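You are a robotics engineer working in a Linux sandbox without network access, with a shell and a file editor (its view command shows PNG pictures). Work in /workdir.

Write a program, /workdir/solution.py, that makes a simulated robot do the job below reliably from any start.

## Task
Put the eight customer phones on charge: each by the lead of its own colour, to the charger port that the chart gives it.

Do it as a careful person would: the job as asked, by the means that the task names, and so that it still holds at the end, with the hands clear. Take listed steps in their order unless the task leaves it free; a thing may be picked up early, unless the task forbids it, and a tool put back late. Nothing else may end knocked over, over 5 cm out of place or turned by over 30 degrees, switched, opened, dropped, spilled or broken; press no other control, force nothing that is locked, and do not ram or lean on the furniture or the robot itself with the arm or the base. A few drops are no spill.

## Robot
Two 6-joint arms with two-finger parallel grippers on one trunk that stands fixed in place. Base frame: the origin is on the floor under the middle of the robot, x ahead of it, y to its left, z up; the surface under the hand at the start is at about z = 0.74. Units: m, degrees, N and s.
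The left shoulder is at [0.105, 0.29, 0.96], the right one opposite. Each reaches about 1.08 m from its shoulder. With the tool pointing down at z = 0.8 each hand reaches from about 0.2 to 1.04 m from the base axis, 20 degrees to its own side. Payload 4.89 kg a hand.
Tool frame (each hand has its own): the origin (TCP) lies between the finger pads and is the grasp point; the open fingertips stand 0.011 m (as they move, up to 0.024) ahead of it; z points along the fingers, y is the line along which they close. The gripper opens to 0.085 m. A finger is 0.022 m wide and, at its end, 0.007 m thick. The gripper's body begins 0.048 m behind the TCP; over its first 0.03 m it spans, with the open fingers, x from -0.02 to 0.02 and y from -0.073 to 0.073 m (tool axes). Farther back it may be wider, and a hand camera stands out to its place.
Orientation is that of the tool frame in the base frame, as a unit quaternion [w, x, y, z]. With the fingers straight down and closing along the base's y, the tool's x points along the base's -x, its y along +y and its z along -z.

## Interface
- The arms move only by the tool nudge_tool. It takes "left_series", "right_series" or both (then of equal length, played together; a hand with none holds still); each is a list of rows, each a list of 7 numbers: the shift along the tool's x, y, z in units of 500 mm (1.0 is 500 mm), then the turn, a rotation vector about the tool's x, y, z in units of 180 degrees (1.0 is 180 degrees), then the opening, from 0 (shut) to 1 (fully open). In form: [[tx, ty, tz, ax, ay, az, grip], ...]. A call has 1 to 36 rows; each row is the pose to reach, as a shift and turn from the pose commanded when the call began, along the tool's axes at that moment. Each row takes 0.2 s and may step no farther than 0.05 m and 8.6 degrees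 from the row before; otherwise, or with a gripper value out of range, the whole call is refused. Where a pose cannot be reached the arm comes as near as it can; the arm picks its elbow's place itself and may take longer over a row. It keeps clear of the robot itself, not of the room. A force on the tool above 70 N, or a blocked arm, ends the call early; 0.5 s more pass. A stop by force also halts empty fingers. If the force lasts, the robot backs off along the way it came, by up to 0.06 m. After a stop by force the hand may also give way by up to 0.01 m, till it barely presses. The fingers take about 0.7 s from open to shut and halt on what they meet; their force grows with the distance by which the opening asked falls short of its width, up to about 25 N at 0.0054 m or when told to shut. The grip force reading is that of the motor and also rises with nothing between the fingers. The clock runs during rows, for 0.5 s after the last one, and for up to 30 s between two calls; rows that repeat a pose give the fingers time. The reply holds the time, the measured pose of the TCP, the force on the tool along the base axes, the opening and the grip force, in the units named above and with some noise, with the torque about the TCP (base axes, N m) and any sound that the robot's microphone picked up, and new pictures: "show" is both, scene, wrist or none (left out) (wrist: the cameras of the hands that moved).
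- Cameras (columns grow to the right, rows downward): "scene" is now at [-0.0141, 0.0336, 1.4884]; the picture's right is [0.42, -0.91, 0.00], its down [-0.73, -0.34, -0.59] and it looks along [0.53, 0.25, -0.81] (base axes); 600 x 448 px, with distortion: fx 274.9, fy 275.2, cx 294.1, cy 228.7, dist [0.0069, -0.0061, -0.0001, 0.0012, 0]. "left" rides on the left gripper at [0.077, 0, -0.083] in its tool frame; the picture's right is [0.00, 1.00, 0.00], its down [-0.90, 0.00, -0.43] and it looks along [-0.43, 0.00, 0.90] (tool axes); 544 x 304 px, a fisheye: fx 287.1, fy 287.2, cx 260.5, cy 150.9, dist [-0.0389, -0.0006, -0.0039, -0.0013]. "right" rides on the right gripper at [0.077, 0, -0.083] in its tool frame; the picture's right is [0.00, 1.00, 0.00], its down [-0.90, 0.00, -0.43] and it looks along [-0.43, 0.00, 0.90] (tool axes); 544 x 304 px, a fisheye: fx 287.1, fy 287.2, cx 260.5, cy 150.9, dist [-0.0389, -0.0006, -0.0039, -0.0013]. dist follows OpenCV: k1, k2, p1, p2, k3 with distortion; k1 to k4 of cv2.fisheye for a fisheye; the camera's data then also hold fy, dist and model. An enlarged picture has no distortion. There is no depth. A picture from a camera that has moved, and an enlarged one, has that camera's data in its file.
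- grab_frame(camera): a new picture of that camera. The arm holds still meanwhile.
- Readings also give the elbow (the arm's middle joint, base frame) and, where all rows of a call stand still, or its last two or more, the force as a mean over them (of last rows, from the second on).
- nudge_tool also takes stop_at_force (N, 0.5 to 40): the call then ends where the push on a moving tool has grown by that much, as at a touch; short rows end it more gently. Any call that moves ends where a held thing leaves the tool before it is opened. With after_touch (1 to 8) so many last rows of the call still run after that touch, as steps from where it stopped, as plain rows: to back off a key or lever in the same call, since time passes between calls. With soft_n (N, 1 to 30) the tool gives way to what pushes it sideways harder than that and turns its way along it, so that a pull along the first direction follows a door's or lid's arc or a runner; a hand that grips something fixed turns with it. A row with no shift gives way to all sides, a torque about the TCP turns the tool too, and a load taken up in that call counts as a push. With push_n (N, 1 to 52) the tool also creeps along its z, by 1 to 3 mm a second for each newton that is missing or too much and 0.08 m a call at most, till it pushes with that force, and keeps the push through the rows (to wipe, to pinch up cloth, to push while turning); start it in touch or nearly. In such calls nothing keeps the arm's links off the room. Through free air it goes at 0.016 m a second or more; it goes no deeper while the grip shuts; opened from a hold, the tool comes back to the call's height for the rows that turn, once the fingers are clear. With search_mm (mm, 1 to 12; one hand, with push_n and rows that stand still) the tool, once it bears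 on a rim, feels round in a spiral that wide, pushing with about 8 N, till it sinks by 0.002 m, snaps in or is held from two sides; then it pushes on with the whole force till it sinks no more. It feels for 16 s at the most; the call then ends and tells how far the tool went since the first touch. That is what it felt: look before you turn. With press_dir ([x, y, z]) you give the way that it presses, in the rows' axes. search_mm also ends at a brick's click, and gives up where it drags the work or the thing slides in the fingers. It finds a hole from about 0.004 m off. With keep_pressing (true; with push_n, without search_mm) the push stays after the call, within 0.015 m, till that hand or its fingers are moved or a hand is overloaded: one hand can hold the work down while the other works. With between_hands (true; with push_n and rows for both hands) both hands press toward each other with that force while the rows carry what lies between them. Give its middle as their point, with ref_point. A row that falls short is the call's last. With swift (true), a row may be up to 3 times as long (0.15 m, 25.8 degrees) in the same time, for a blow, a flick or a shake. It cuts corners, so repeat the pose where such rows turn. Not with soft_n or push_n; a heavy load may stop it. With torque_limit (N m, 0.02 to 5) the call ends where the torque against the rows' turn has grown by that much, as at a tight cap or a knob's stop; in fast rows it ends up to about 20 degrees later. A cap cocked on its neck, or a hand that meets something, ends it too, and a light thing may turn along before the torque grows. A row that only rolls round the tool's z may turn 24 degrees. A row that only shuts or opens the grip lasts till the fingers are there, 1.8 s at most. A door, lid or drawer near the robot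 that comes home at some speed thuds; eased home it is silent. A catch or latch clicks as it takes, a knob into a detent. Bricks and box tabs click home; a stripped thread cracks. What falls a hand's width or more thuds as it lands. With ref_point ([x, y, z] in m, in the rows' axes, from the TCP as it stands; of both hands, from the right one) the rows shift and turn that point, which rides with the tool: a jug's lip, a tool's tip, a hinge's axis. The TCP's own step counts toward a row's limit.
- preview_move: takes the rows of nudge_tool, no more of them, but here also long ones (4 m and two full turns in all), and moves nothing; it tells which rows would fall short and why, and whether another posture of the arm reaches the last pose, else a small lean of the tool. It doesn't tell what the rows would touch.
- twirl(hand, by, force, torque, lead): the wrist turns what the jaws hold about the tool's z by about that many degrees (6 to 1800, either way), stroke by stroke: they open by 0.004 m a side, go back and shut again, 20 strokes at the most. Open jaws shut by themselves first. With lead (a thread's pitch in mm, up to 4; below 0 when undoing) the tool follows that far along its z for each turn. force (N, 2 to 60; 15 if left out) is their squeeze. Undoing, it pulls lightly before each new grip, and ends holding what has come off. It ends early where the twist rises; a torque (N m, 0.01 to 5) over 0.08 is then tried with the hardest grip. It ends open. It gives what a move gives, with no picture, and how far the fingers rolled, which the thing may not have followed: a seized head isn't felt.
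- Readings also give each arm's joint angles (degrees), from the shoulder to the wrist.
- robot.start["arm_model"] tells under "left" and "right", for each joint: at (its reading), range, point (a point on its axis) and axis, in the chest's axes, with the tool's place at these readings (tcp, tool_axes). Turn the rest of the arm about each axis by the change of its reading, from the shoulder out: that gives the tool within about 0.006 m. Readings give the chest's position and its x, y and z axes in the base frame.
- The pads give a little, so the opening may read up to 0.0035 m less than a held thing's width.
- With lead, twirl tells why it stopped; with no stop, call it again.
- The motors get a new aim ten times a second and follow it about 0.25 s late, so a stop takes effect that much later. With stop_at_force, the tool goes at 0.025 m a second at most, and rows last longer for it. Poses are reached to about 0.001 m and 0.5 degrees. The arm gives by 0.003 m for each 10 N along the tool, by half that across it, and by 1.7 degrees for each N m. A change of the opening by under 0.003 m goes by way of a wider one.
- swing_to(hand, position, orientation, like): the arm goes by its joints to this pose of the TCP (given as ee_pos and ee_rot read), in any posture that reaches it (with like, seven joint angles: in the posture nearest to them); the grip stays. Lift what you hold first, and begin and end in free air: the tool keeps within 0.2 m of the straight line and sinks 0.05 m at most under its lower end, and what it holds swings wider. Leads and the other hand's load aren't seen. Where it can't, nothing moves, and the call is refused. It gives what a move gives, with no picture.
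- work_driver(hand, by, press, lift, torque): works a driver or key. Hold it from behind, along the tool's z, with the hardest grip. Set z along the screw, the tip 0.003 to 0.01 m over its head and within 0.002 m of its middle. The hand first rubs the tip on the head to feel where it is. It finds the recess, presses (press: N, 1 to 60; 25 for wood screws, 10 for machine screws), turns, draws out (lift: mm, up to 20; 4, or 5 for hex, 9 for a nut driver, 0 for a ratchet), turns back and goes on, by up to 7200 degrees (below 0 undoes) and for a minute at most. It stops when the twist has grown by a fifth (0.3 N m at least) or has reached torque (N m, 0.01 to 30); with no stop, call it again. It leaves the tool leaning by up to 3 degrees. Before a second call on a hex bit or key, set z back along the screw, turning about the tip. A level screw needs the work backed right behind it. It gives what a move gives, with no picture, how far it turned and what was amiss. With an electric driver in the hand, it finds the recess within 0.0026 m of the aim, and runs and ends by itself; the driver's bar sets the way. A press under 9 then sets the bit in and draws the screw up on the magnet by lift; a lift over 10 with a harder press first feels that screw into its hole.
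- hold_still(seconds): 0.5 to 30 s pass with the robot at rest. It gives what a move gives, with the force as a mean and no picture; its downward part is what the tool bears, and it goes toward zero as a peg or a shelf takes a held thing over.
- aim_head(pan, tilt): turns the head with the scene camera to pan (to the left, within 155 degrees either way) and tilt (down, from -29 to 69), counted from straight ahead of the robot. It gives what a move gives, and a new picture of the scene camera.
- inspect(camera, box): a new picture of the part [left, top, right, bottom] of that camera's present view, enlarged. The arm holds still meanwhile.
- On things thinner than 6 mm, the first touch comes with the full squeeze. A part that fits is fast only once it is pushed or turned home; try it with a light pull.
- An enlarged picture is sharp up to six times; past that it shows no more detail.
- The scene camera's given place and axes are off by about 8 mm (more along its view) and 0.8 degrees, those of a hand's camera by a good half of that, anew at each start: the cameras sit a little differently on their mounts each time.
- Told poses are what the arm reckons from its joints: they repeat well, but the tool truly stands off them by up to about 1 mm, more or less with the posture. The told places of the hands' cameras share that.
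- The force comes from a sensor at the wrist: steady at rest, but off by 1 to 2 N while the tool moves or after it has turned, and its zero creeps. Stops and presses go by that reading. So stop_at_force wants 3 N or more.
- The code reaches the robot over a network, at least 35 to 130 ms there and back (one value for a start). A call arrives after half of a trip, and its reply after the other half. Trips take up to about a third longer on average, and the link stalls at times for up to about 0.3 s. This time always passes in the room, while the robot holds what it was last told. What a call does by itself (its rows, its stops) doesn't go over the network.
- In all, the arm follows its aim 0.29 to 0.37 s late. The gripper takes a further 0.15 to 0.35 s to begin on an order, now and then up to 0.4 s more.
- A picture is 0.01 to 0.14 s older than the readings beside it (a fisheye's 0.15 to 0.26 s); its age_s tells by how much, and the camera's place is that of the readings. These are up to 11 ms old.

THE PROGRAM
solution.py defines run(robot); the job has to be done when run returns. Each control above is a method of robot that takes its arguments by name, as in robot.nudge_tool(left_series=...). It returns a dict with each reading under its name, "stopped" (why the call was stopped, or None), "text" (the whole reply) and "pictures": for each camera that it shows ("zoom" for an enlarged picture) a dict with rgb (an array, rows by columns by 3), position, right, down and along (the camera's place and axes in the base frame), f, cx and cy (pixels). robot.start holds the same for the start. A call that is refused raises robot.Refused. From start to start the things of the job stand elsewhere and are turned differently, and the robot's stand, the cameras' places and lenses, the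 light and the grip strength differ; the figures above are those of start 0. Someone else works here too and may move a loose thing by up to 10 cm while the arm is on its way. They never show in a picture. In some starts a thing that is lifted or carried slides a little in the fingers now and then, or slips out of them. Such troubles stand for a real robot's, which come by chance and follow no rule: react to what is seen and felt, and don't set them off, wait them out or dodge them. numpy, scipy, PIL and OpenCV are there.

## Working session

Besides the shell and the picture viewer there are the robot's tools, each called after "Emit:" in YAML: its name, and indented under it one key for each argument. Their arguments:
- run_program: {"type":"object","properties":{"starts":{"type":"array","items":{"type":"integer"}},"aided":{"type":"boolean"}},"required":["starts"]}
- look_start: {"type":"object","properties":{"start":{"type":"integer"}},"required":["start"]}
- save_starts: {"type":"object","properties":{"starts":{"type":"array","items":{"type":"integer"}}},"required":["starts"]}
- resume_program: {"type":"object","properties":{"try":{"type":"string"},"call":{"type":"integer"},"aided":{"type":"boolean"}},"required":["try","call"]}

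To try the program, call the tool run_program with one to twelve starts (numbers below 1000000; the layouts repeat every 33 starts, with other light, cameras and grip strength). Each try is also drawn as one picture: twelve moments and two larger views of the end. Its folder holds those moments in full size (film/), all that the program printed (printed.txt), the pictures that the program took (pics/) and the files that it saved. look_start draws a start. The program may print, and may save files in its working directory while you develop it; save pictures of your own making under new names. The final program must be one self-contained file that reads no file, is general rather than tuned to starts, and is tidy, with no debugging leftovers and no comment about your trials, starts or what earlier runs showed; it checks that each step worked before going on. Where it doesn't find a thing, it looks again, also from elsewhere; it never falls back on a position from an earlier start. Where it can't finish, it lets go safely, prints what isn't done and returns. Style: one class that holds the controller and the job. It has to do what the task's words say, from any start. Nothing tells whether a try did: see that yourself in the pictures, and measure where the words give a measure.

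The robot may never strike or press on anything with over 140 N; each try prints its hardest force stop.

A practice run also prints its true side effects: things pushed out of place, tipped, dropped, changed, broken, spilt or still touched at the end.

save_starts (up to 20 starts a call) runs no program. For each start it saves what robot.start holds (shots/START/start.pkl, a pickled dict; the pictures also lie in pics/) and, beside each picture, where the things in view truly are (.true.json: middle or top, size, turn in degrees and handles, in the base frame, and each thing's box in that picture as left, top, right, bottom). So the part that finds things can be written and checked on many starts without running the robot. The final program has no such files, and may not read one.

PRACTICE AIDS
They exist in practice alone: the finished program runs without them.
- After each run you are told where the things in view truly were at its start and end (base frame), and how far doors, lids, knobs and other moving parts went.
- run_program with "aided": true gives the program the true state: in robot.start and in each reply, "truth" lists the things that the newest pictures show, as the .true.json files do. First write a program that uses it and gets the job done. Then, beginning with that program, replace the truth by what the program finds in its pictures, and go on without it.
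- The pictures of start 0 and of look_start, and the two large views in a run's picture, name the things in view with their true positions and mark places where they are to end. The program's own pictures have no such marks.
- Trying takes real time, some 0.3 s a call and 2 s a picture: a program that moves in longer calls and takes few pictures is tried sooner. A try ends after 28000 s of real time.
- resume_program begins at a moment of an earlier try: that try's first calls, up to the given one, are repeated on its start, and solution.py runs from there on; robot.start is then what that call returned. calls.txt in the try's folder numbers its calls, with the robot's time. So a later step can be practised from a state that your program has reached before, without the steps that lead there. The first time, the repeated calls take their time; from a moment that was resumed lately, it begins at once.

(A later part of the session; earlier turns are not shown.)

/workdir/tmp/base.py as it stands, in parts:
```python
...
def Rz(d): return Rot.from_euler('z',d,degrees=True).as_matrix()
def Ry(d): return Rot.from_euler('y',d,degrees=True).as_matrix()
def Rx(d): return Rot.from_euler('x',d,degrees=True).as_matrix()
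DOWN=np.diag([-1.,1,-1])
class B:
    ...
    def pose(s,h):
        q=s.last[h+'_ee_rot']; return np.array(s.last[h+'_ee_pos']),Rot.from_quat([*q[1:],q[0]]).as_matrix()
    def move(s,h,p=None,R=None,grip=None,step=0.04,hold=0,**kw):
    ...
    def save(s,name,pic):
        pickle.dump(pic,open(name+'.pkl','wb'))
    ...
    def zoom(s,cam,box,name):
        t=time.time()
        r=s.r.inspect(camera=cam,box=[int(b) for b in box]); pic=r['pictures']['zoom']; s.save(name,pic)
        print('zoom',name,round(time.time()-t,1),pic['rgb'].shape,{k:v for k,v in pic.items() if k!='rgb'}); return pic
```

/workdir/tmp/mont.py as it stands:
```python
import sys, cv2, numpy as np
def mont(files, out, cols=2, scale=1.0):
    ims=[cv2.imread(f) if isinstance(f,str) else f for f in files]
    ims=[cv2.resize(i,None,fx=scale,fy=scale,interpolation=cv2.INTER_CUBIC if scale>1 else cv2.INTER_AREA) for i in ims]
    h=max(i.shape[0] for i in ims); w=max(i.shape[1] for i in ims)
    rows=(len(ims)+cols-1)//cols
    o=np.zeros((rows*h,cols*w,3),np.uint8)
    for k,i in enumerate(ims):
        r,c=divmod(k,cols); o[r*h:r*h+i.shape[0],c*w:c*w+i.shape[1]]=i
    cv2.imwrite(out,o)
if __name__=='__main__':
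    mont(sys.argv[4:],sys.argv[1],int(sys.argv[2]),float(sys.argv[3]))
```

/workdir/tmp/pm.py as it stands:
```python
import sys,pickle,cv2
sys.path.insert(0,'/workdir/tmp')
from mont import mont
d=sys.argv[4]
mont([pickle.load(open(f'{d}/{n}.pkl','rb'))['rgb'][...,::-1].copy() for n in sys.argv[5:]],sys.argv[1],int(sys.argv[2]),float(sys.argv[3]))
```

```bash
cd /workdir; ls -l --time-style=full-iso runs/004_start*/printed.txt | awk '{print $7,$9,$5}'; cat > tmp/rect.py <<'E'
import numpy as np, cv2, pickle
def proj(pic,P):
    d=P-np.array(pic['position']); z=d@np.array(pic['along'])
    x=d@np.array(pic['right'])/z; y=d@np.array(pic['down'])/z
    if pic.get('model')=='fisheye':
        r=np.hypot(x,y)+1e-9; t=np.arctan(r); k=pic['dist']; s=t*(1+k[0]*t**2+k[1]*t**4+k[2]*t**6+k[3]*t**8)/r; x=x*s;y=y*s
    return np.stack([pic['cx']+pic['f']*x,pic['cy']+pic.get('fy',pic['f'])*y],-1)
def top(pics,x0=0.2,x1=1.2,y0=-0.35,y1=0.85,res=0.002,z=0.74):
    xs=np.arange(x1,x0,-res); ys=np.arange(y1,y0,-res)
    X,Y=np.meshgrid(xs,ys,indexing='ij'); P=np.stack([X,Y,np.full_like(X,z)],-1)
    out=np.zeros(X.shape+(3,),np.uint8)
    for pic in pics:
        uv=proj(pic,P).astype(np.float32); h,w=pic['rgb'].shape[:2]
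        m=(uv[...,0]>0)&(uv[...,0]<w-1)&(uv[...,1]>0)&(uv[...,1]<h-1)
        im=cv2.remap(pic['rgb'],uv[...,0],uv[...,1],cv2.INTER_LINEAR); out[m]=im[m]
    out=out[...,::-1].copy()
    for x in np.arange(0.3,x1,0.1):
        for y in np.arange(-0.3,y1,0.1): cv2.circle(out,(int((y1-y)/res),int((x1-x)/res)),3 if abs(y)<.01 and abs(x-.5)<.01 else 1,(255,255,0),-1)
    return out
E
python3 - <<'E'
import sys; sys.path.insert(0,'tmp')
from rect import *; from mont import mont
ims=[top([pickle.load(open(f'runs/004_start{s}/{n}.pkl','rb')) for n in ['s0','z0','z1','z2','z3']]) for s in range(12)]
mont(ims,'tmp/a.png',3,1)
E
```

```text
22:28:27.275775729 runs/004_start0/printed.txt 0
22:29:22.338975107 runs/004_start1/printed.txt 0
22:27:31.820913197 runs/004_start10/printed.txt 0
22:27:31.725319650 runs/004_start11/printed.txt 0
22:29:28.659226981 runs/004_start2/printed.txt 0
22:29:16.914193871 runs/004_start3/printed.txt 0
22:29:22.372917238 runs/004_start4/printed.txt 0
22:28:34.247802364 runs/004_start5/printed.txt 0
22:27:26.671249892 runs/004_start6/printed.txt 0
22:28:31.217086884 runs/004_start7/printed.txt 0
22:28:19.470507985 runs/004_start8/printed.txt 0
22:27:35.656872916 runs/004_start9/printed.txt 0
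```

View /workdir/tmp/a.png

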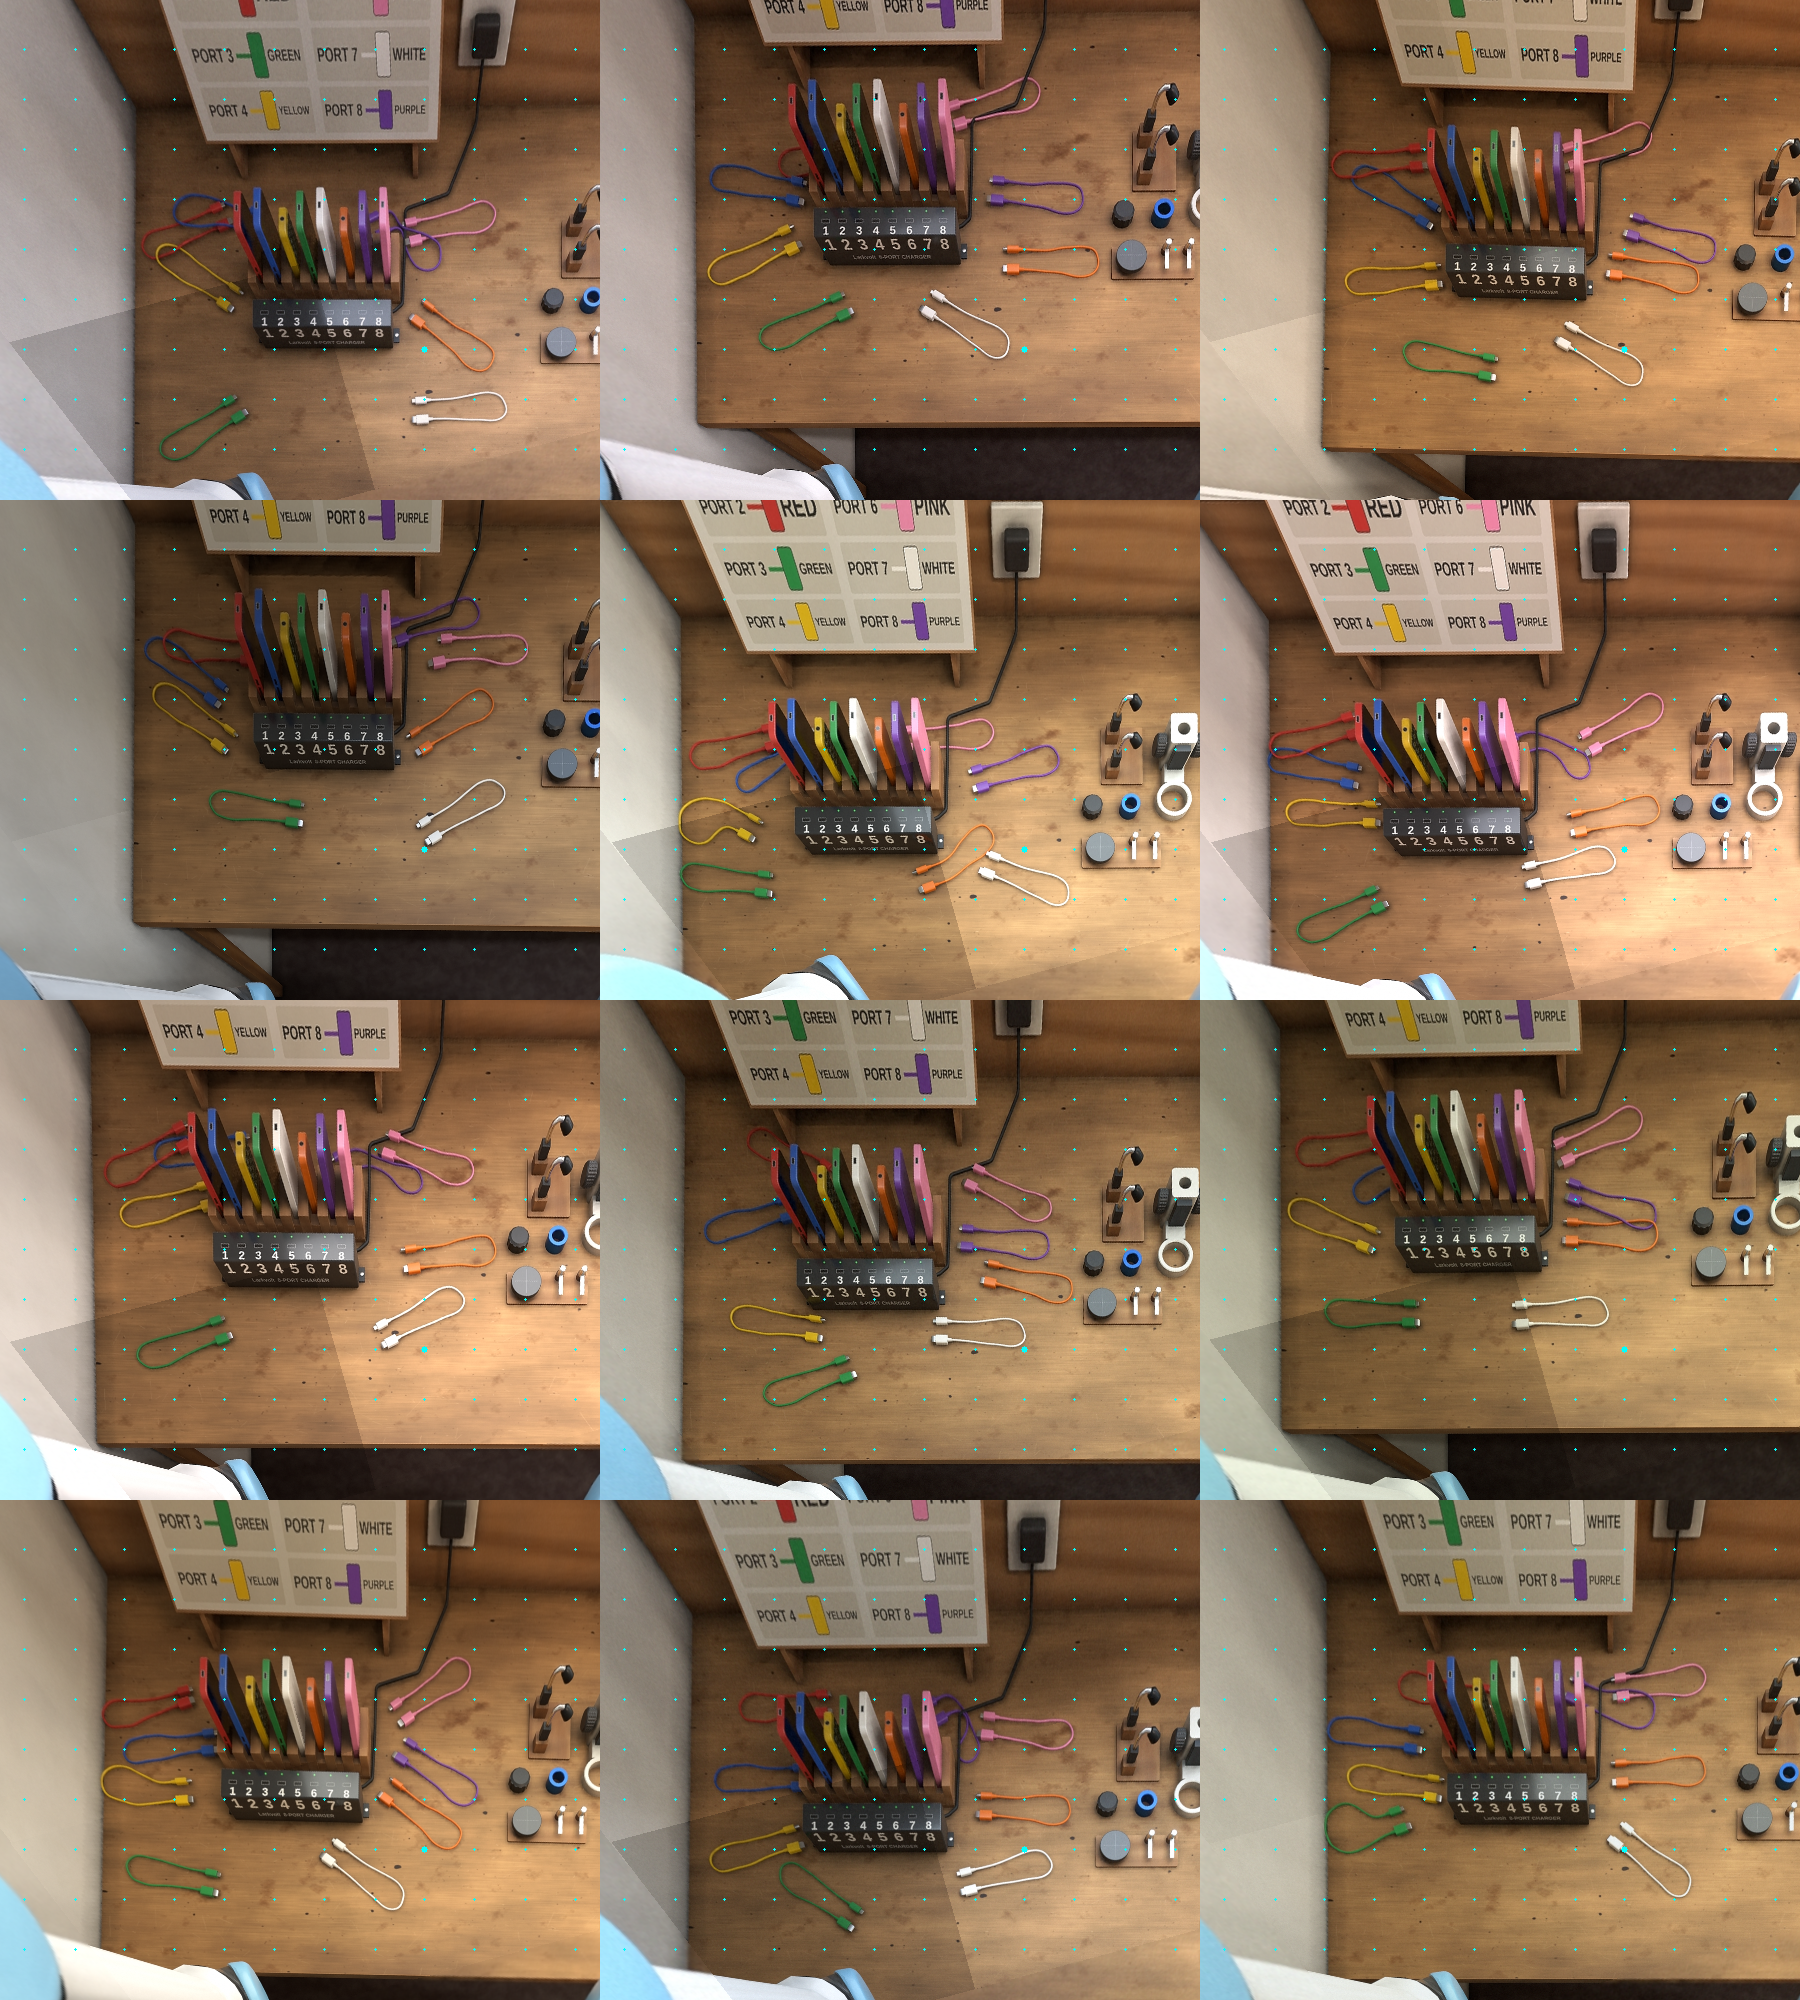

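```bash
cd /workdir; cat > tmp/kin.py <<'E'
MIR=np.diag([1.,-1,1]); BASE=np.array([0.06,-0.42,0.96])
def rot(ax,a):
    a=np.asarray(a,float); c,s=np.cos(a),np.sin(a); R=np.zeros(a.shape+(3,3)); i,j=(ax+1)%3,(ax+2)%3
    R[...,ax,ax]=1;R[...,i,i]=c;R[...,j,j]=c;R[...,i,j]=-s;R[...,j,i]=s; return R
def fk(h,q):
    q=np.asarray(q,float); q1,q2,q3,q4,q5,q6=np.moveaxis(q,-1,0); ph=q2+q3-q4
    w=np.stack([.425*np.sin(q2)+.392*np.sin(q2+q3)+.1*np.cos(ph),.134+0*q1,.425*np.cos(q2)+.392*np.cos(q2+q3)-.1*np.sin(ph)],-1)
    R=rot(2,q1)@rot(1,ph)@rot(0,np.pi/2-q5)@DOWN@rot(2,q6)
    p=BASE+(rot(2,q1)@w[...,None])[...,0]+.2421*R[...,2]
    return (p@MIR,MIR@R@MIR) if h=='left' else (p,R)
def ik(h,p,R):
    p=np.asarray(p,float)
    if h=='left': p,R=p@MIR,MIR@R@MIR
    w=p-.2421*R[...,2]-BASE; r=np.hypot(w[...,0],w[...,1])
    with np.errstate(invalid='ignore'):
        q1=np.arctan2(w[...,1],w[...,0])-np.arcsin(.134/r)
        Q=rot(2,-q1)@R; z=Q[...,2]; be=np.arcsin(z[...,1]); ph=np.arctan2(-z[...,0],-z[...,2])
        T=DOWN@rot(0,-be)@rot(1,-ph)@Q; q6=np.arctan2(T[...,1,0],T[...,0,0])
        a=np.sqrt(r*r-.134**2)-.1*np.cos(ph); b=w[...,2]+.1*np.sin(ph)
        q3=np.arccos((a*a+b*b-.425**2-.392**2)/(2*.425*.392))
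        q2=np.arctan2(a,b)-np.arctan2(.392*np.sin(q3),.425+.392*np.cos(q3))
    return np.stack([q1,q2,q3,q2+q3-ph,np.pi/2-be,q6],-1)
CAM=np.array([0.077,0,-0.083]); CA=np.array([-0.4297,0,0.903]); CD=np.array([-0.903,0,-0.4297])
def fish(d):
    x=d[1];y=d@CD;z=d@CA; r=np.hypot(x,y)+1e-12; t=np.arctan2(r,z); t=t*(1-0.0389*t*t-0.0006*t**4-0.0039*t**6-0.0013*t**8)
    return np.array([260.5+287.1*t*x/r,150.9+287.2*t*y/r])
def zoom_at(b,h,P,half,name):
    p,R=b.pose(h); uv=fish(R.T@(np.array(P)-p)-CAM)
    uv=np.clip(uv,[half,half],[544-half,304-half])
    r=b.r.inspect(camera=h,box=[int(uv[0]-half),int(uv[1]-half),int(uv[0]+half),int(uv[1]+half)]); pic=r['pictures']['zoom']; pic['tp']=p; pic['tR']=R; pic['w']=b.last[h+'_gripper_width']; b.save(name,pic); return pic
def scene_at(b,P,half,name):
    c=b.scene; d=np.array(P)-c['position']; z=d@c['along']; u=c['cx']+c['f']*(d@c['right'])/z; v=c['cy']+c['f']*(d@c['down'])/z
    return b.zoom('scene',[u-half,v-half*.75,u+half,v+half*.75],name)
E
cat tmp/base.py tmp/kin.py > tmp/lib.py
python3 - <<'E'
import sys; sys.path.insert(0,'tmp')
from lib import *
for s in (0,5,21):
    d=pickle.load(open(f'shots/{s}/start.pkl','rb'))
    for h in ('left','right'):
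        m=d['arm_model'][h]; q=np.radians(np.delete(m['at'],2)); p,R=fk(h,q)
        c=d['pictures'][h]
        print(h,np.round(p-d[h+'_ee_pos'],4),np.abs(R-np.array(m['tool_axes']).T).max().round(4),np.degrees(ik(h,p,R)-q).round(3), (R.T@(c['position']-p)).round(4),(R.T@c['along']).round(4),c['f'],c['cx'],c['cy'],c['dist'])
E
cat tmp/lib.py > solution.py; cat >> solution.py <<'E'
def run(robot):
    b=B(robot); b.scene=robot.start['pictures']['scene']
    b.move('left',[0.38,0.42,1.3])
    C=np.array([0.555,0.215,0.79]); Ph=np.array([0.66,0.215,0.89])
    k=0
    for yaw,pitch,roll in [(0,0,0),(0,20,0),(60,10,0),(-60,25,0),(100,-10,0)]:
        R=Rz(yaw)@Ry(pitch)@Rx(roll)@DOWN
        p=C-R@(CAM+0.31*CA)
        print(np.degrees(ik('right',p,R)).round(),p)
        b.move('right',p,R,hold=2)
        zoom_at(b,'right',C,120,f'c{k}'); k+=1
    k=0
    for yaw,pitch,dy in [(0,0,0.06),(0,0,-0.06),(80,0,-0.06),(80,0,0.06),(80,25,-0.06)]:
        R=Rz(yaw)@Ry(pitch)@DOWN; T=Ph+[0,dy,0]
        p=T-R@(CAM+0.20*(CA-0.15*CD))
        print(np.degrees(ik('right',p,R)).round(),p)
        b.move('right',p,R,hold=2)
        zoom_at(b,'right',T,95,f'p{k}'); k+=1
    b.move('right',[0.45,0.05,0.95],DOWN,grip=0.0,hold=3)
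    R=Rz(-90)@Ry(-55)@DOWN; T=np.array([0.42,0.05,1.03])
    p=T-R@(CAM+0.27*np.array([-0.5,0,0.86])); print(p,np.degrees(ik('left',p,R)).round())
    b.move('left',p,R,hold=2)
    zoom_at(b,'left',T,130,'g0')
    b.move('right',[0.42,0.03,0.95],Rz(90)@DOWN,grip=0.2,hold=3)
    zoom_at(b,'left',T,130,'g1')
    b.move('right',[0.42,0.0,0.95],Rz(0)@DOWN,grip=0.4,hold=3)
    b.move('right',[0.42,-0.02,0.95],Rz(-90)@DOWN,grip=0.4,hold=3)
    zoom_at(b,'left',T,130,'g2')
    b.move('left',[0.38,0.42,1.3],DOWN)
    b.move('right',[0.45,0.2,0.79],DOWN,grip=0.0,hold=3)
    b.move('right',[0.45,0.2,0.74],DOWN,step=0.002,stop_at_force=4)
    print(b.last['text'])
    b.move('right',[0.45,0.2,0.86],DOWN)
    b.move('right',[0.545,0.2,0.84],DOWN)
    b.move('right',[0.545,0.2,0.78],DOWN,step=0.002,stop_at_force=4)
    print(b.last['text'])
    b.move('right',[0.5,0.2,0.9],DOWN)
E
```

```text
left [0.0002 0.     0.0001] 0.0001 [-0. -0.  0.  0.  0. -0.] [ 0.0771  0.0002 -0.083 ] [-4.294e-01  6.000e-04  9.032e-01] 287.1 260.5 150.9 [-0.0389 -0.0006 -0.0039 -0.0013]
right [ 0.0001 -0.      0.0001] 0.0002 [ 0. -0.  0.  0.  0.  0.] [ 0.0764  0.0006 -0.0835] [-4.290e-01  5.000e-04  9.033e-01] 287.1 260.5 150.9 [-0.0389 -0.0006 -0.0039 -0.0013]
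left [0.0001 0.0003 0.    ] 0.0001 [0. 0. 0. 0. 0. 0.] [ 0.0767 -0.0003 -0.083 ] [-4.312e-01 -6.000e-04  9.022e-01] 287.1 260.5 150.9 [-0.0389 -0.0006 -0.0039 -0.0013]
right [0.0001 0.     0.    ] 0.0001 [0. 0. 0. 0. 0. 0.] [ 0.0774 -0.     -0.0834] [-4.311e-01 -4.000e-04  9.023e-01] 287.1 260.5 150.9 [-0.0389 -0.0006 -0.0039 -0.0013]
left [-0.     -0.      0.0001] 0.0002 [-0. -0.  0.  0.  0. -0.] [ 0.0767 -0.0006 -0.083 ] [-4.308e-01 -4.000e-04  9.024e-01] 287.1 260.5 150.9 [-0.0389 -0.0006 -0.0039 -0.0013]
right [ 0.     -0.0001 -0.0003] 0.0001 [0. 0. 0. 0. 0. 0.] [ 0.0775 -0.0004 -0.0834] [-4.309e-01 -2.000e-04  9.023e-01] 287.1 260.5 150.9 [-0.0389 -0.0006 -0.0039 -0.0013]
```

Emit:
run_program:
  starts: [0]

```text
start 0: the program ran to its end; ended at 64 s after 36 calls; force stops 0; side effects: none; picture: runs/005_start0/film.png
truly, at the start (base frame, m): red lead middle [0.725, 0.514, 0.743]; red charger plug middle [0.746, 0.415, 0.745], turned 23.0 degrees; red phone plug middle [0.781, 0.431, 0.744], turned 79.0 degrees; blue lead middle [0.771, 0.449, 0.745]; blue charger plug middle [0.736, 0.356, 0.744], turned -10.0 degrees; blue phone plug middle [0.774, 0.35, 0.744], turned 58.0 degrees; yellow lead middle [0.659, 0.485, 0.743]; yellow charger plug middle [0.588, 0.413, 0.744], turned -34.0 degrees; yellow phone plug middle [0.619, 0.39, 0.745], turned -33.0 degrees; green lead middle [0.327, 0.477, 0.742]; green charger plug middle [0.364, 0.383, 0.744], turned 33.0 degrees; green phone plug middle [0.396, 0.404, 0.744], turned 126.0 degrees; white lead middle [0.385, -0.08, 0.742]; white charger plug middle [0.36, 0.018, 0.744], turned 3.0 degrees; white phone plug middle [0.398, 0.02, 0.744], turned 85.0 degrees; orange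 lead middle [0.51, -0.064, 0.742]
truly, at the end (base frame, m): red lead middle [0.725, 0.514, 0.743]; red charger plug middle [0.746, 0.415, 0.745], turned 23.0 degrees; red phone plug middle [0.781, 0.431, 0.744], turned 79.0 degrees; blue lead middle [0.771, 0.449, 0.745]; blue charger plug middle [0.736, 0.356, 0.744], turned -10.0 degrees; blue phone plug middle [0.774, 0.35, 0.744], turned 58.0 degrees; yellow lead middle [0.659, 0.485, 0.743]; yellow charger plug middle [0.588, 0.413, 0.744], turned -34.0 degrees; yellow phone plug middle [0.619, 0.39, 0.745], turned -33.0 degrees; green lead middle [0.327, 0.477, 0.742]; green charger plug middle [0.364, 0.383, 0.744], turned 33.0 degrees; green phone plug middle [0.396, 0.404, 0.744], turned 126.0 degrees; white lead middle [0.385, -0.08, 0.742]; white charger plug middle [0.36, 0.018, 0.744], turned 3.0 degrees; white phone plug middle [0.398, 0.02, 0.744], turned 85.0 degrees; orange lead middle [0.51, -0.064, 0.742]
51
left_grip_force: 0.0
left_joint angles: [-24.5, -21.4, 0.0, 83.1, 62.0, 90.0, -24.8]
left_elbow: [-0.0778, 0.349, 1.3562]
right_ee_pos: [0.4501, 0.2002, 0.7628]
right_ee_rot: [0.0, 0.002, 1.0, 0.0]
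right_wrist_force: [-0.4, -0.2, 0.5]
right_wrist_torque: [0.01, -0.01, 0.0]
right_gripper_width: 0.0
right_grip_force: 20.1
right_joint angles: [47.3, 47.4, 0.0, 80.9, 128.2, 90.0, 47.5]
right_elbow: [0.2671, -0.1851, 1.248]
right joints allow a turn about the tool's z of: [120.0, -220.0]
chest position: [0.0001, 0.0001, 0.96]
chest axes: [[1.0, 0.0, 0.0], [0.0, 1.0, 0.0], [0.0, 0.0, 1.0]]
head pan, tilt: [25.0, 54.0]
stopped in row 17 (right hand): the force on the tool changed by as much as was asked; the commanded pose now lies on the row's line, as far along as the tool got
move right [0.45 0.2  0.86] err [ 0.6 -0.3  0.2] 0.36 F [0.3, 0.1, 0.0] w 0.0 None sim 1.3 real 1.5 [47.2, 40.0, 0.0, 77.9, 118.0, 90.0, 47.0]
move right [0.545 0.2   0.84 ] err [-0.6  0.1 -0.5] 0.41 F [-0.4, -0.1, 0.0] w 0.0 None sim 1.2 real 2.3 [42.2, 48.5, 0.0, 65.6, 113.9, 89.9, 41.9]
move right [0.545 0.2   0.78 ] err [ 0.4  0.4 44.7] 0.26 F [-0.1, -0.1, 1.1] w 0.0 stopped in row 10 (right hand): the force on the tool changed by as much as was asked; the commanded pose now lies on the row's line, as far along as the tool got sim 2.5 real 2.8 [42.2, 49.4, 0.0, 66.2, 115.6, 90.0, 42.4]
clock: 62.3
left_ee_pos: [0.3807, 0.4191, 1.2998]
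left_ee_rot: [0.002, 0.003, 1.0, 0.002]
left_wrist_force: [0.4, -0.2, -0.3]
left_wrist_torque: [0.03, 0.05, 0.02]
left_gripper_width: 0.0851
left_grip_force: 0.0
left_joint angles: [-24.5, -21.4, 0.0, 83.1, 62.0, 90.0, -24.8]
left_elbow: [-0.0778, 0.349, 1.3562]
right_ee_pos: [0.5454, 0.2004, 0.8247]
right_ee_rot: [-0.001, 0.002, 1.0, 0.0]
right_wrist_force: [-0.1, -0.1, 1.1]
right_wrist_torque: [0.0, 0.02, 0.02]
right_gripper_width: 0.0
right_grip_force: 20.3
right_joint angles: [42.2, 49.4, 0.0, 66.2, 115.6, 90.0, 42.4]
right_elbow: [0.2952, -0.198, 1.2369]
right joints allow a turn about the tool's z of: [130.0, -210.0]
chest position: [0.0001, 0.0001, 0.96]
chest axes: [[1.0, 0.0, 0.0], [0.0, 1.0, 0.0], [0.0, 0.0, 1.0]]
head pan, tilt: [25.0, 54.0]
stopped in row 10 (right hand): the force on the tool changed by as much as was asked; the commanded pose now lies on the row's line, as far along as the tool got
move right [0.5 0.2 0.9] err [-0.8 -0.9 -0.7] 0.47 F [0.4, -0.1, 0.2] w 0.0 None sim 1.3 real 1.6 [44.5, 41.1, 0.0, 69.7, 111.2, 90.0, 44.2]
```

```bash
cd /workdir; grep -E "^move" runs/005_start0/printed.txt | cut -c1-200 | head -20; python3 tmp/pm.py tmp/a.png 4 0.85 runs/005_start0 c0 c1 c2 c4 p0 p1 p2 p4 g0 g1 g2 c3
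```

```text
move left [0.38 0.42 1.3 ] err [-0.2 -0.2 -0.4] 0.23 F [0.1, -0.1, -0.3] w 0.0851 None sim 1.8 real 1.9 [-24.8, -21.5, 0.0, 83.1, 61.8, 89.9, -24.7]
move right [0.4988 0.215  0.9869] err [-0.4  0.2 -0.4] 0.11 F [0.0, 0.0, -0.1] w 0.0851 None sim 2.3 real 2.1 [45.4, 39.9, 0.0, 58.5, 98.3, 90.0, 45.3]
move right [0.5695 0.215  0.9943] err [ 0.4 -0.1  0.8] 0.4 F [1.6, -0.1, -0.4] w 0.0851 None sim 1.7 real 1.6 [38.1, 64.2, 0.0, 10.2, 58.8, 77.8, 36.2]
move right [0.5444 0.1967 0.9937] err [-0.2  0.2  0.1] 0.15 F [0.8, -1.1, 2.6] w 0.0851 None sim 2.8 real 2.9 [42.9, 49.9, 0.0, 37.9, 78.2, 92.9, -16.6]
move right [0.5711 0.187  0.9922] err [ 0.3 -0.1  0.3] 0.39 F [1.1, 0.9, -3.1] w 0.0851 None sim 4.2 real 4.5 [32.6, 39.5, 0.0, 61.8, 102.2, 65.1, 92.9]
move right [0.5706 0.1268 0.9742] err [ 0.4 -0.5 -0.6] 0.15 F [-0.3, -1.9, 5.7] w 0.0851 None sim 5.4 real 4.5 [33.6, 33.6, 0.0, 72.5, 110.1, 80.8, -66.2]
move right [0.6782 0.275  1.0005] err [-23.2 -31.   -5.9] 20.93 F [0.1, 0.0, 1.1] w 0.0851 None sim 2.9 real 2.7 [39.3, 68.5, 0.0, 4.3, 75.4, 89.1, 18.6]
move right [0.6782 0.155  1.0005] err [-0.4 -0.6  0.7] 0.26 F [0.0, 0.0, 0.1] w 0.0851 None sim 1.7 real 1.7 [33.8, 53.8, 0.0, 31.5, 85.3, 90.1, 34.1]
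move right [0.6632 0.1729 1.0005] err [0.1 0.2 0.5] 0.26 F [0.4, -1.3, 4.2] w 0.0851 None sim 3.3 real 3.0 [35.3, 54.2, 0.0, 30.8, 85.1, 89.8, -44.7]
move right [0.6632 0.2929 1.0005] err [ -0.3 -74.1  -0.2] 0.34 F [0.1, -1.4, 4.2] w 0.0851 None sim 1.1 real 1.1 [37.9, 68.8, 0.0, 2.1, 71.2, 90.0, -42.2]
move right [0.671  0.2172 0.9825] err [-9.   1.5 17. ] 25.09 F [0.3, -1.5, 4.2] w 0.0851 None sim 0.9 real 0.9 [37.9, 68.2, 0.0, 3.5, 71.8, 90.0, -42.1]
move right [0.45 0.05 0.95] err [ 0.8 -1.   0. ] 0.28 F [0.0, 0.1, -0.1] w 0.0 None sim 3.7 real 4.2 [37.5, 19.4, 0.0, 96.1, 115.7, 90.0, 37.3]
move left [0.42   0.2055 1.0681] err [-0.2  0.1  0.6] 0.09 F [-1.4, -1.4, 3.8] w 0.0851 None sim 3.6 real 4.3 [-19.3, -18.0, 0.0, 124.9, 81.6, 39.3, -121.4]
move right [0.42 0.03 0.95] err [-0.7  0.1 -0.1] 0.47 F [0.6, -1.3, 4.6] w 0.0167 None sim 3.7 real 4.0 [38.2, 15.2, 0.0, 101.8, 117.0, 90.5, -51.8]
move right [0.42 0.   0.95] err [-0.3 -0.1  0.2] 0.11 F [-0.2, 0.4, -0.3] w 0.034 None sim 3.7 real 3.2 [35.4, 12.2, 0.0, 105.6, 117.7, 90.0, 35.4]
move right [ 0.42 -0.02  0.95] err [ 0.3  0.1 -0.4] 0.18 F [-0.4, 2.0, -4.4] w 0.034 None sim 3.7 real 4.0 [33.5, 10.4, 0.0, 107.9, 118.2, 89.9, 123.6]
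move left [0.38 0.42 1.3 ] err [ 0.6 -0.8  0. ] 0.38 F [-0.2, -0.6, -1.0] w 0.0851 None sim 3.3 real 3.3 [-24.6, -21.5, 0.0, 83.2, 62.0, 90.0, -24.8]
move right [0.45 0.2  0.79] err [-0.2  0.2  0.9] 0.23 F [-0.3, 0.1, 0.0] w 0.0 None sim 3.7 real 3.7 [47.3, 45.1, 0.0, 80.4, 125.4, 90.0, 47.5]
move right [0.45 0.2  0.74] err [ 0.1  0.2 22.8] 0.23 F [-0.4, -0.2, 0.5] w 0.0 stopped in row 17 (right hand): the force on the tool changed by as much as was asked; the commanded pose now lies on th
move right [0.45 0.2  0.86] err [ 0.6 -0.3  0.2] 0.36 F [0.3, 0.1, 0.0] w 0.0 None sim 1.3 real 1.5 [47.2, 40.0, 0.0, 77.9, 118.0, 90.0, 47.0]
```

View /workdir/tmp/a.png

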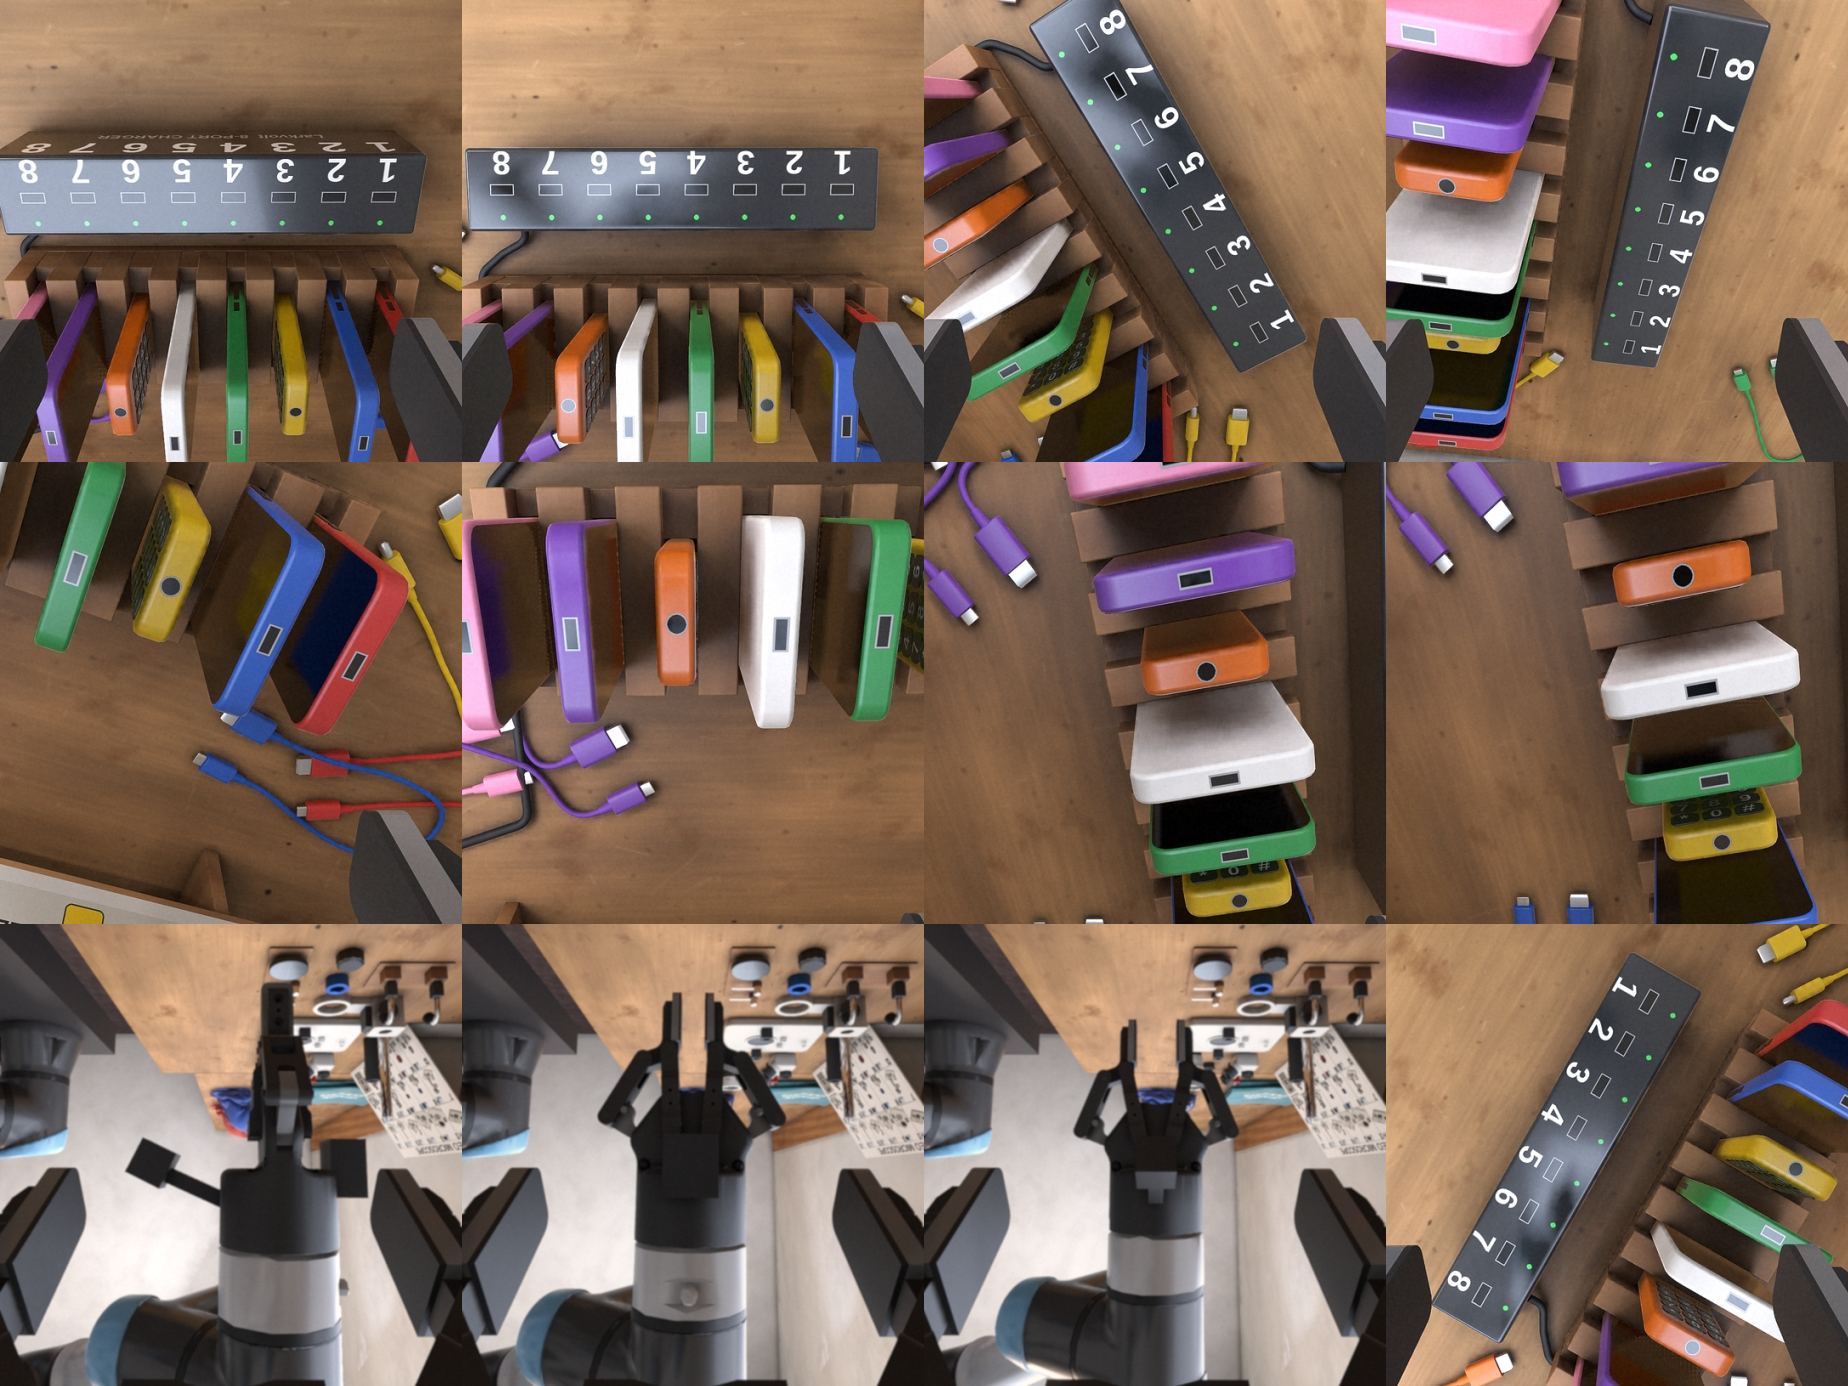

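```bash
cd /workdir; cat > tmp/ba.py <<'E'
import sys; sys.path.insert(0,'tmp')
from lib import *
import cv2
from scipy.optimize import least_squares
from scipy import ndimage as ni
L=lambda n:pickle.load(open(f'runs/005_start0/{n}.pkl','rb'))
def camR(p): return np.array([p['right'],p['down'],p['along']]).T
def leds(p):
    im=p['rgb'].astype(np.float32); g=im[...,1]-(im[...,0]+im[...,2])/2
    d=ni.gaussian_filter(g,1.5)-ni.grey_opening(ni.gaussian_filter(g,1.5),size=13)
    m=(d==ni.maximum_filter(d,9))&(d>25)&(im[...,1]>170)
    out=[]
    for v,u in zip(*np.nonzero(m)):
        w=np.clip(d[v-6:v+7,u-6:u+7]-0.3*d[v,u],0,None)
        if w.shape!=(13,13): continue
        c=ni.center_of_mass(w); uv=np.array([u-6+c[1],v-6+c[0]])
        r=camR(p)@[(uv[0]-p['cx'])/p['f'],(uv[1]-p['cy'])/p['f'],1]; P=p['position']+r*(0.802-p['position'][2])/r[2]
        if abs(P[0]-0.565)<0.015: out.append((P[1],uv,P))
    out.sort(key=lambda a:-a[0]); return out
pics=[L(f'c{k}') for k in range(5)]; obs=[leds(p) for p in pics]
def pr(p,P,x):
    R=camR(p); c=p['position']+R@x[:3]; R=R@Rot.from_rotvec(x[3:6]).as_matrix(); d=(P-c)@R
    return np.stack([p['cx']+p['f']*(1+x[6])*d[...,0]/d[...,2],p['cy']+p['f']*(1+x[6])*d[...,1]/d[...,2]],-1)
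def res(x,wf):
    P=x[7:].reshape(8,3)
    return np.concatenate([(pr(p,P,x)-np.array([o[1] for o in ob])).ravel() for p,ob in zip(pics,obs) if len(ob)==8]+[[x[6]*wf]])
for wf in (0,1e6):
    r=least_squares(res,np.r_[np.zeros(7),np.array([o[2] for o in obs[0]]).ravel()],args=(wf,)); x=r.x
    if __name__=='__main__':
        print([len(o) for o in obs],'rms',r.fun.std(),x[:3]*1000,np.degrees(x[3:6]),x[6]); print(x[7:].reshape(8,3).round(4).T)
        print('sd',(np.sqrt(np.diag(np.linalg.inv(r.jac.T@r.jac)))*r.fun.std()*1000)[:10].round(2))
E
python3 tmp/ba.py; python3 tmp/pm.py tmp/a.png 2 1.6 runs/005_start0 p1 p2
```

```text
Traceback (most recent call last):
  File "/workdir/tmp/ba.py", line 28, in <module>
    r=least_squares(res,np.r_[np.zeros(7),np.array([o[2] for o in obs[0]]).ravel()],args=(wf,)); x=r.x
  File "/workdir/tmp/ba.py", line 25, in res
    P=x[7:].reshape(8,3)
ValueError: cannot reshape array of size 0 into shape (8,3)
```

View /workdir/tmp/a.png

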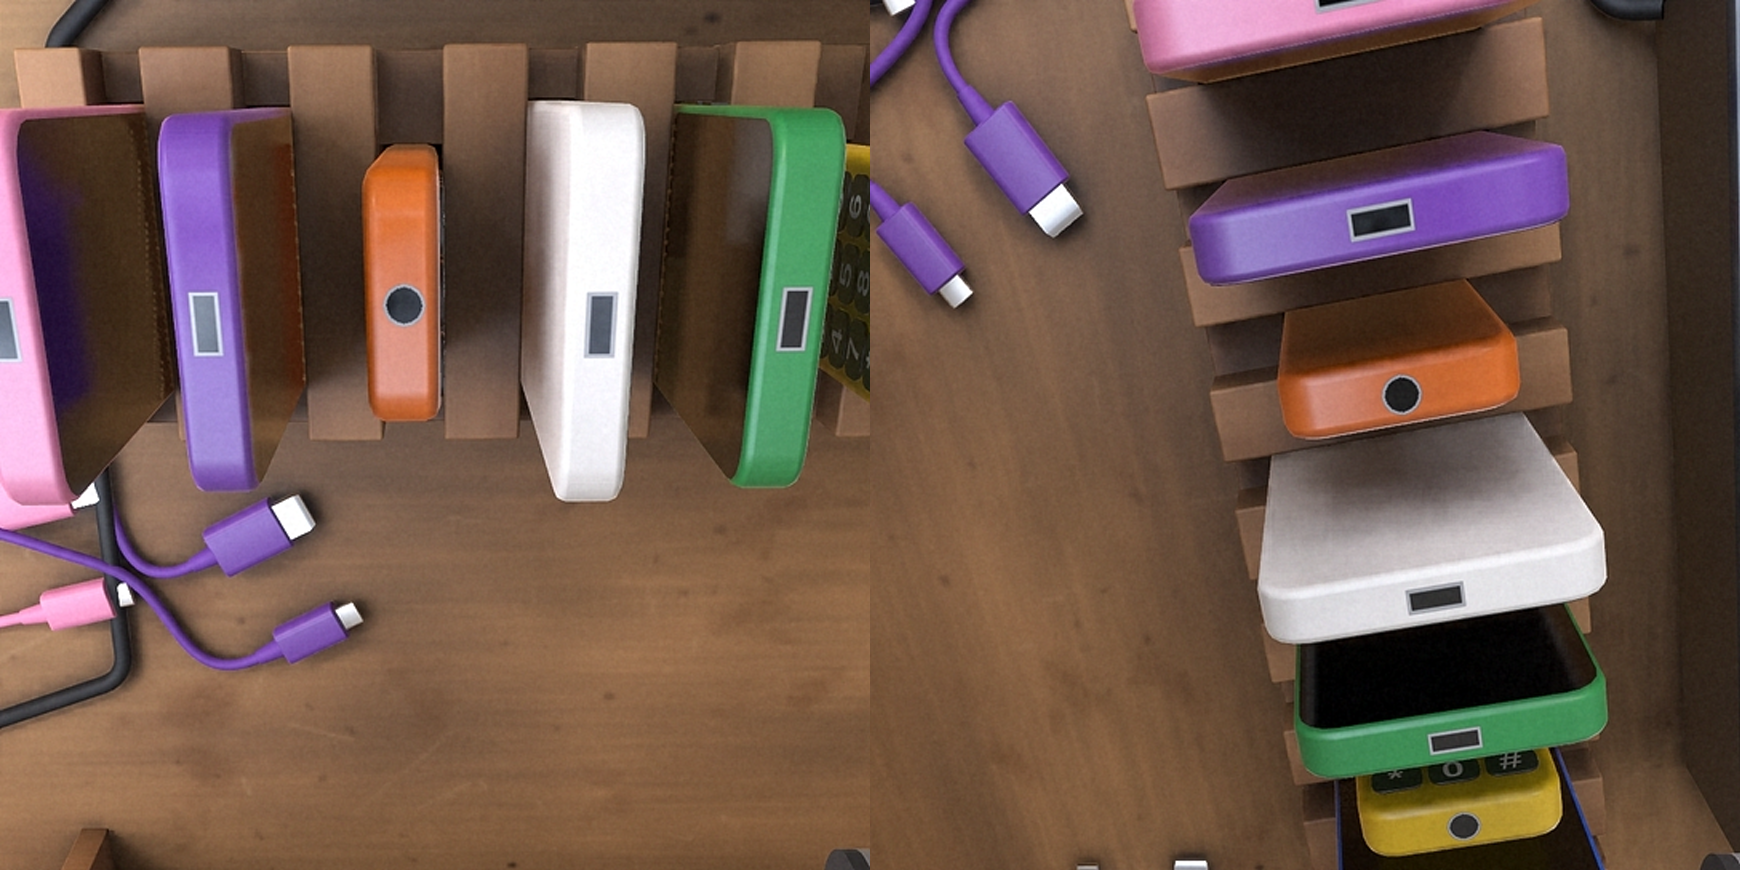

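```bash
cd /workdir; sed -i 's/abs(P\[0\]-0.565)<0.015/abs(P[0]-0.545)<0.02/' tmp/ba.py; python3 tmp/ba.py
```

```text
[8, 8, 8, 8, 8] rms 0.20517743215525616 [  3.21771721   1.62258077 -55.47323752] [0.09921057 0.10369897 0.02585027] -0.0017465768442475756
[[0.5424 0.5426 0.5427 0.5429 0.543  0.5432 0.5434 0.5435]
 [0.3266 0.291  0.2555 0.2199 0.1844 0.149  0.1135 0.078 ]
 [0.8047 0.8047 0.8047 0.8048 0.8048 0.8047 0.8046 0.8046]]
sd [ 0.77  0.58 13.65  1.51  2.2   5.37  8.55  0.79  3.88  0.7 ]
[8, 8, 8, 8, 8] rms 0.2052287446269443 [  3.29539943   1.58897278 -56.33318124] [0.09255604 0.09107104 0.06554131] -9.741435147447896e-13
[[0.5425 0.5426 0.5428 0.5429 0.543  0.5432 0.5433 0.5434]
 [0.3266 0.291  0.2555 0.2199 0.1844 0.1489 0.1134 0.0779]
 [0.8047 0.8047 0.8048 0.8048 0.8048 0.8047 0.8046 0.8045]]
sd [ 0.68  0.56 12.99  1.39  1.94  4.23  0.    0.71  3.87  0.7 ]
```

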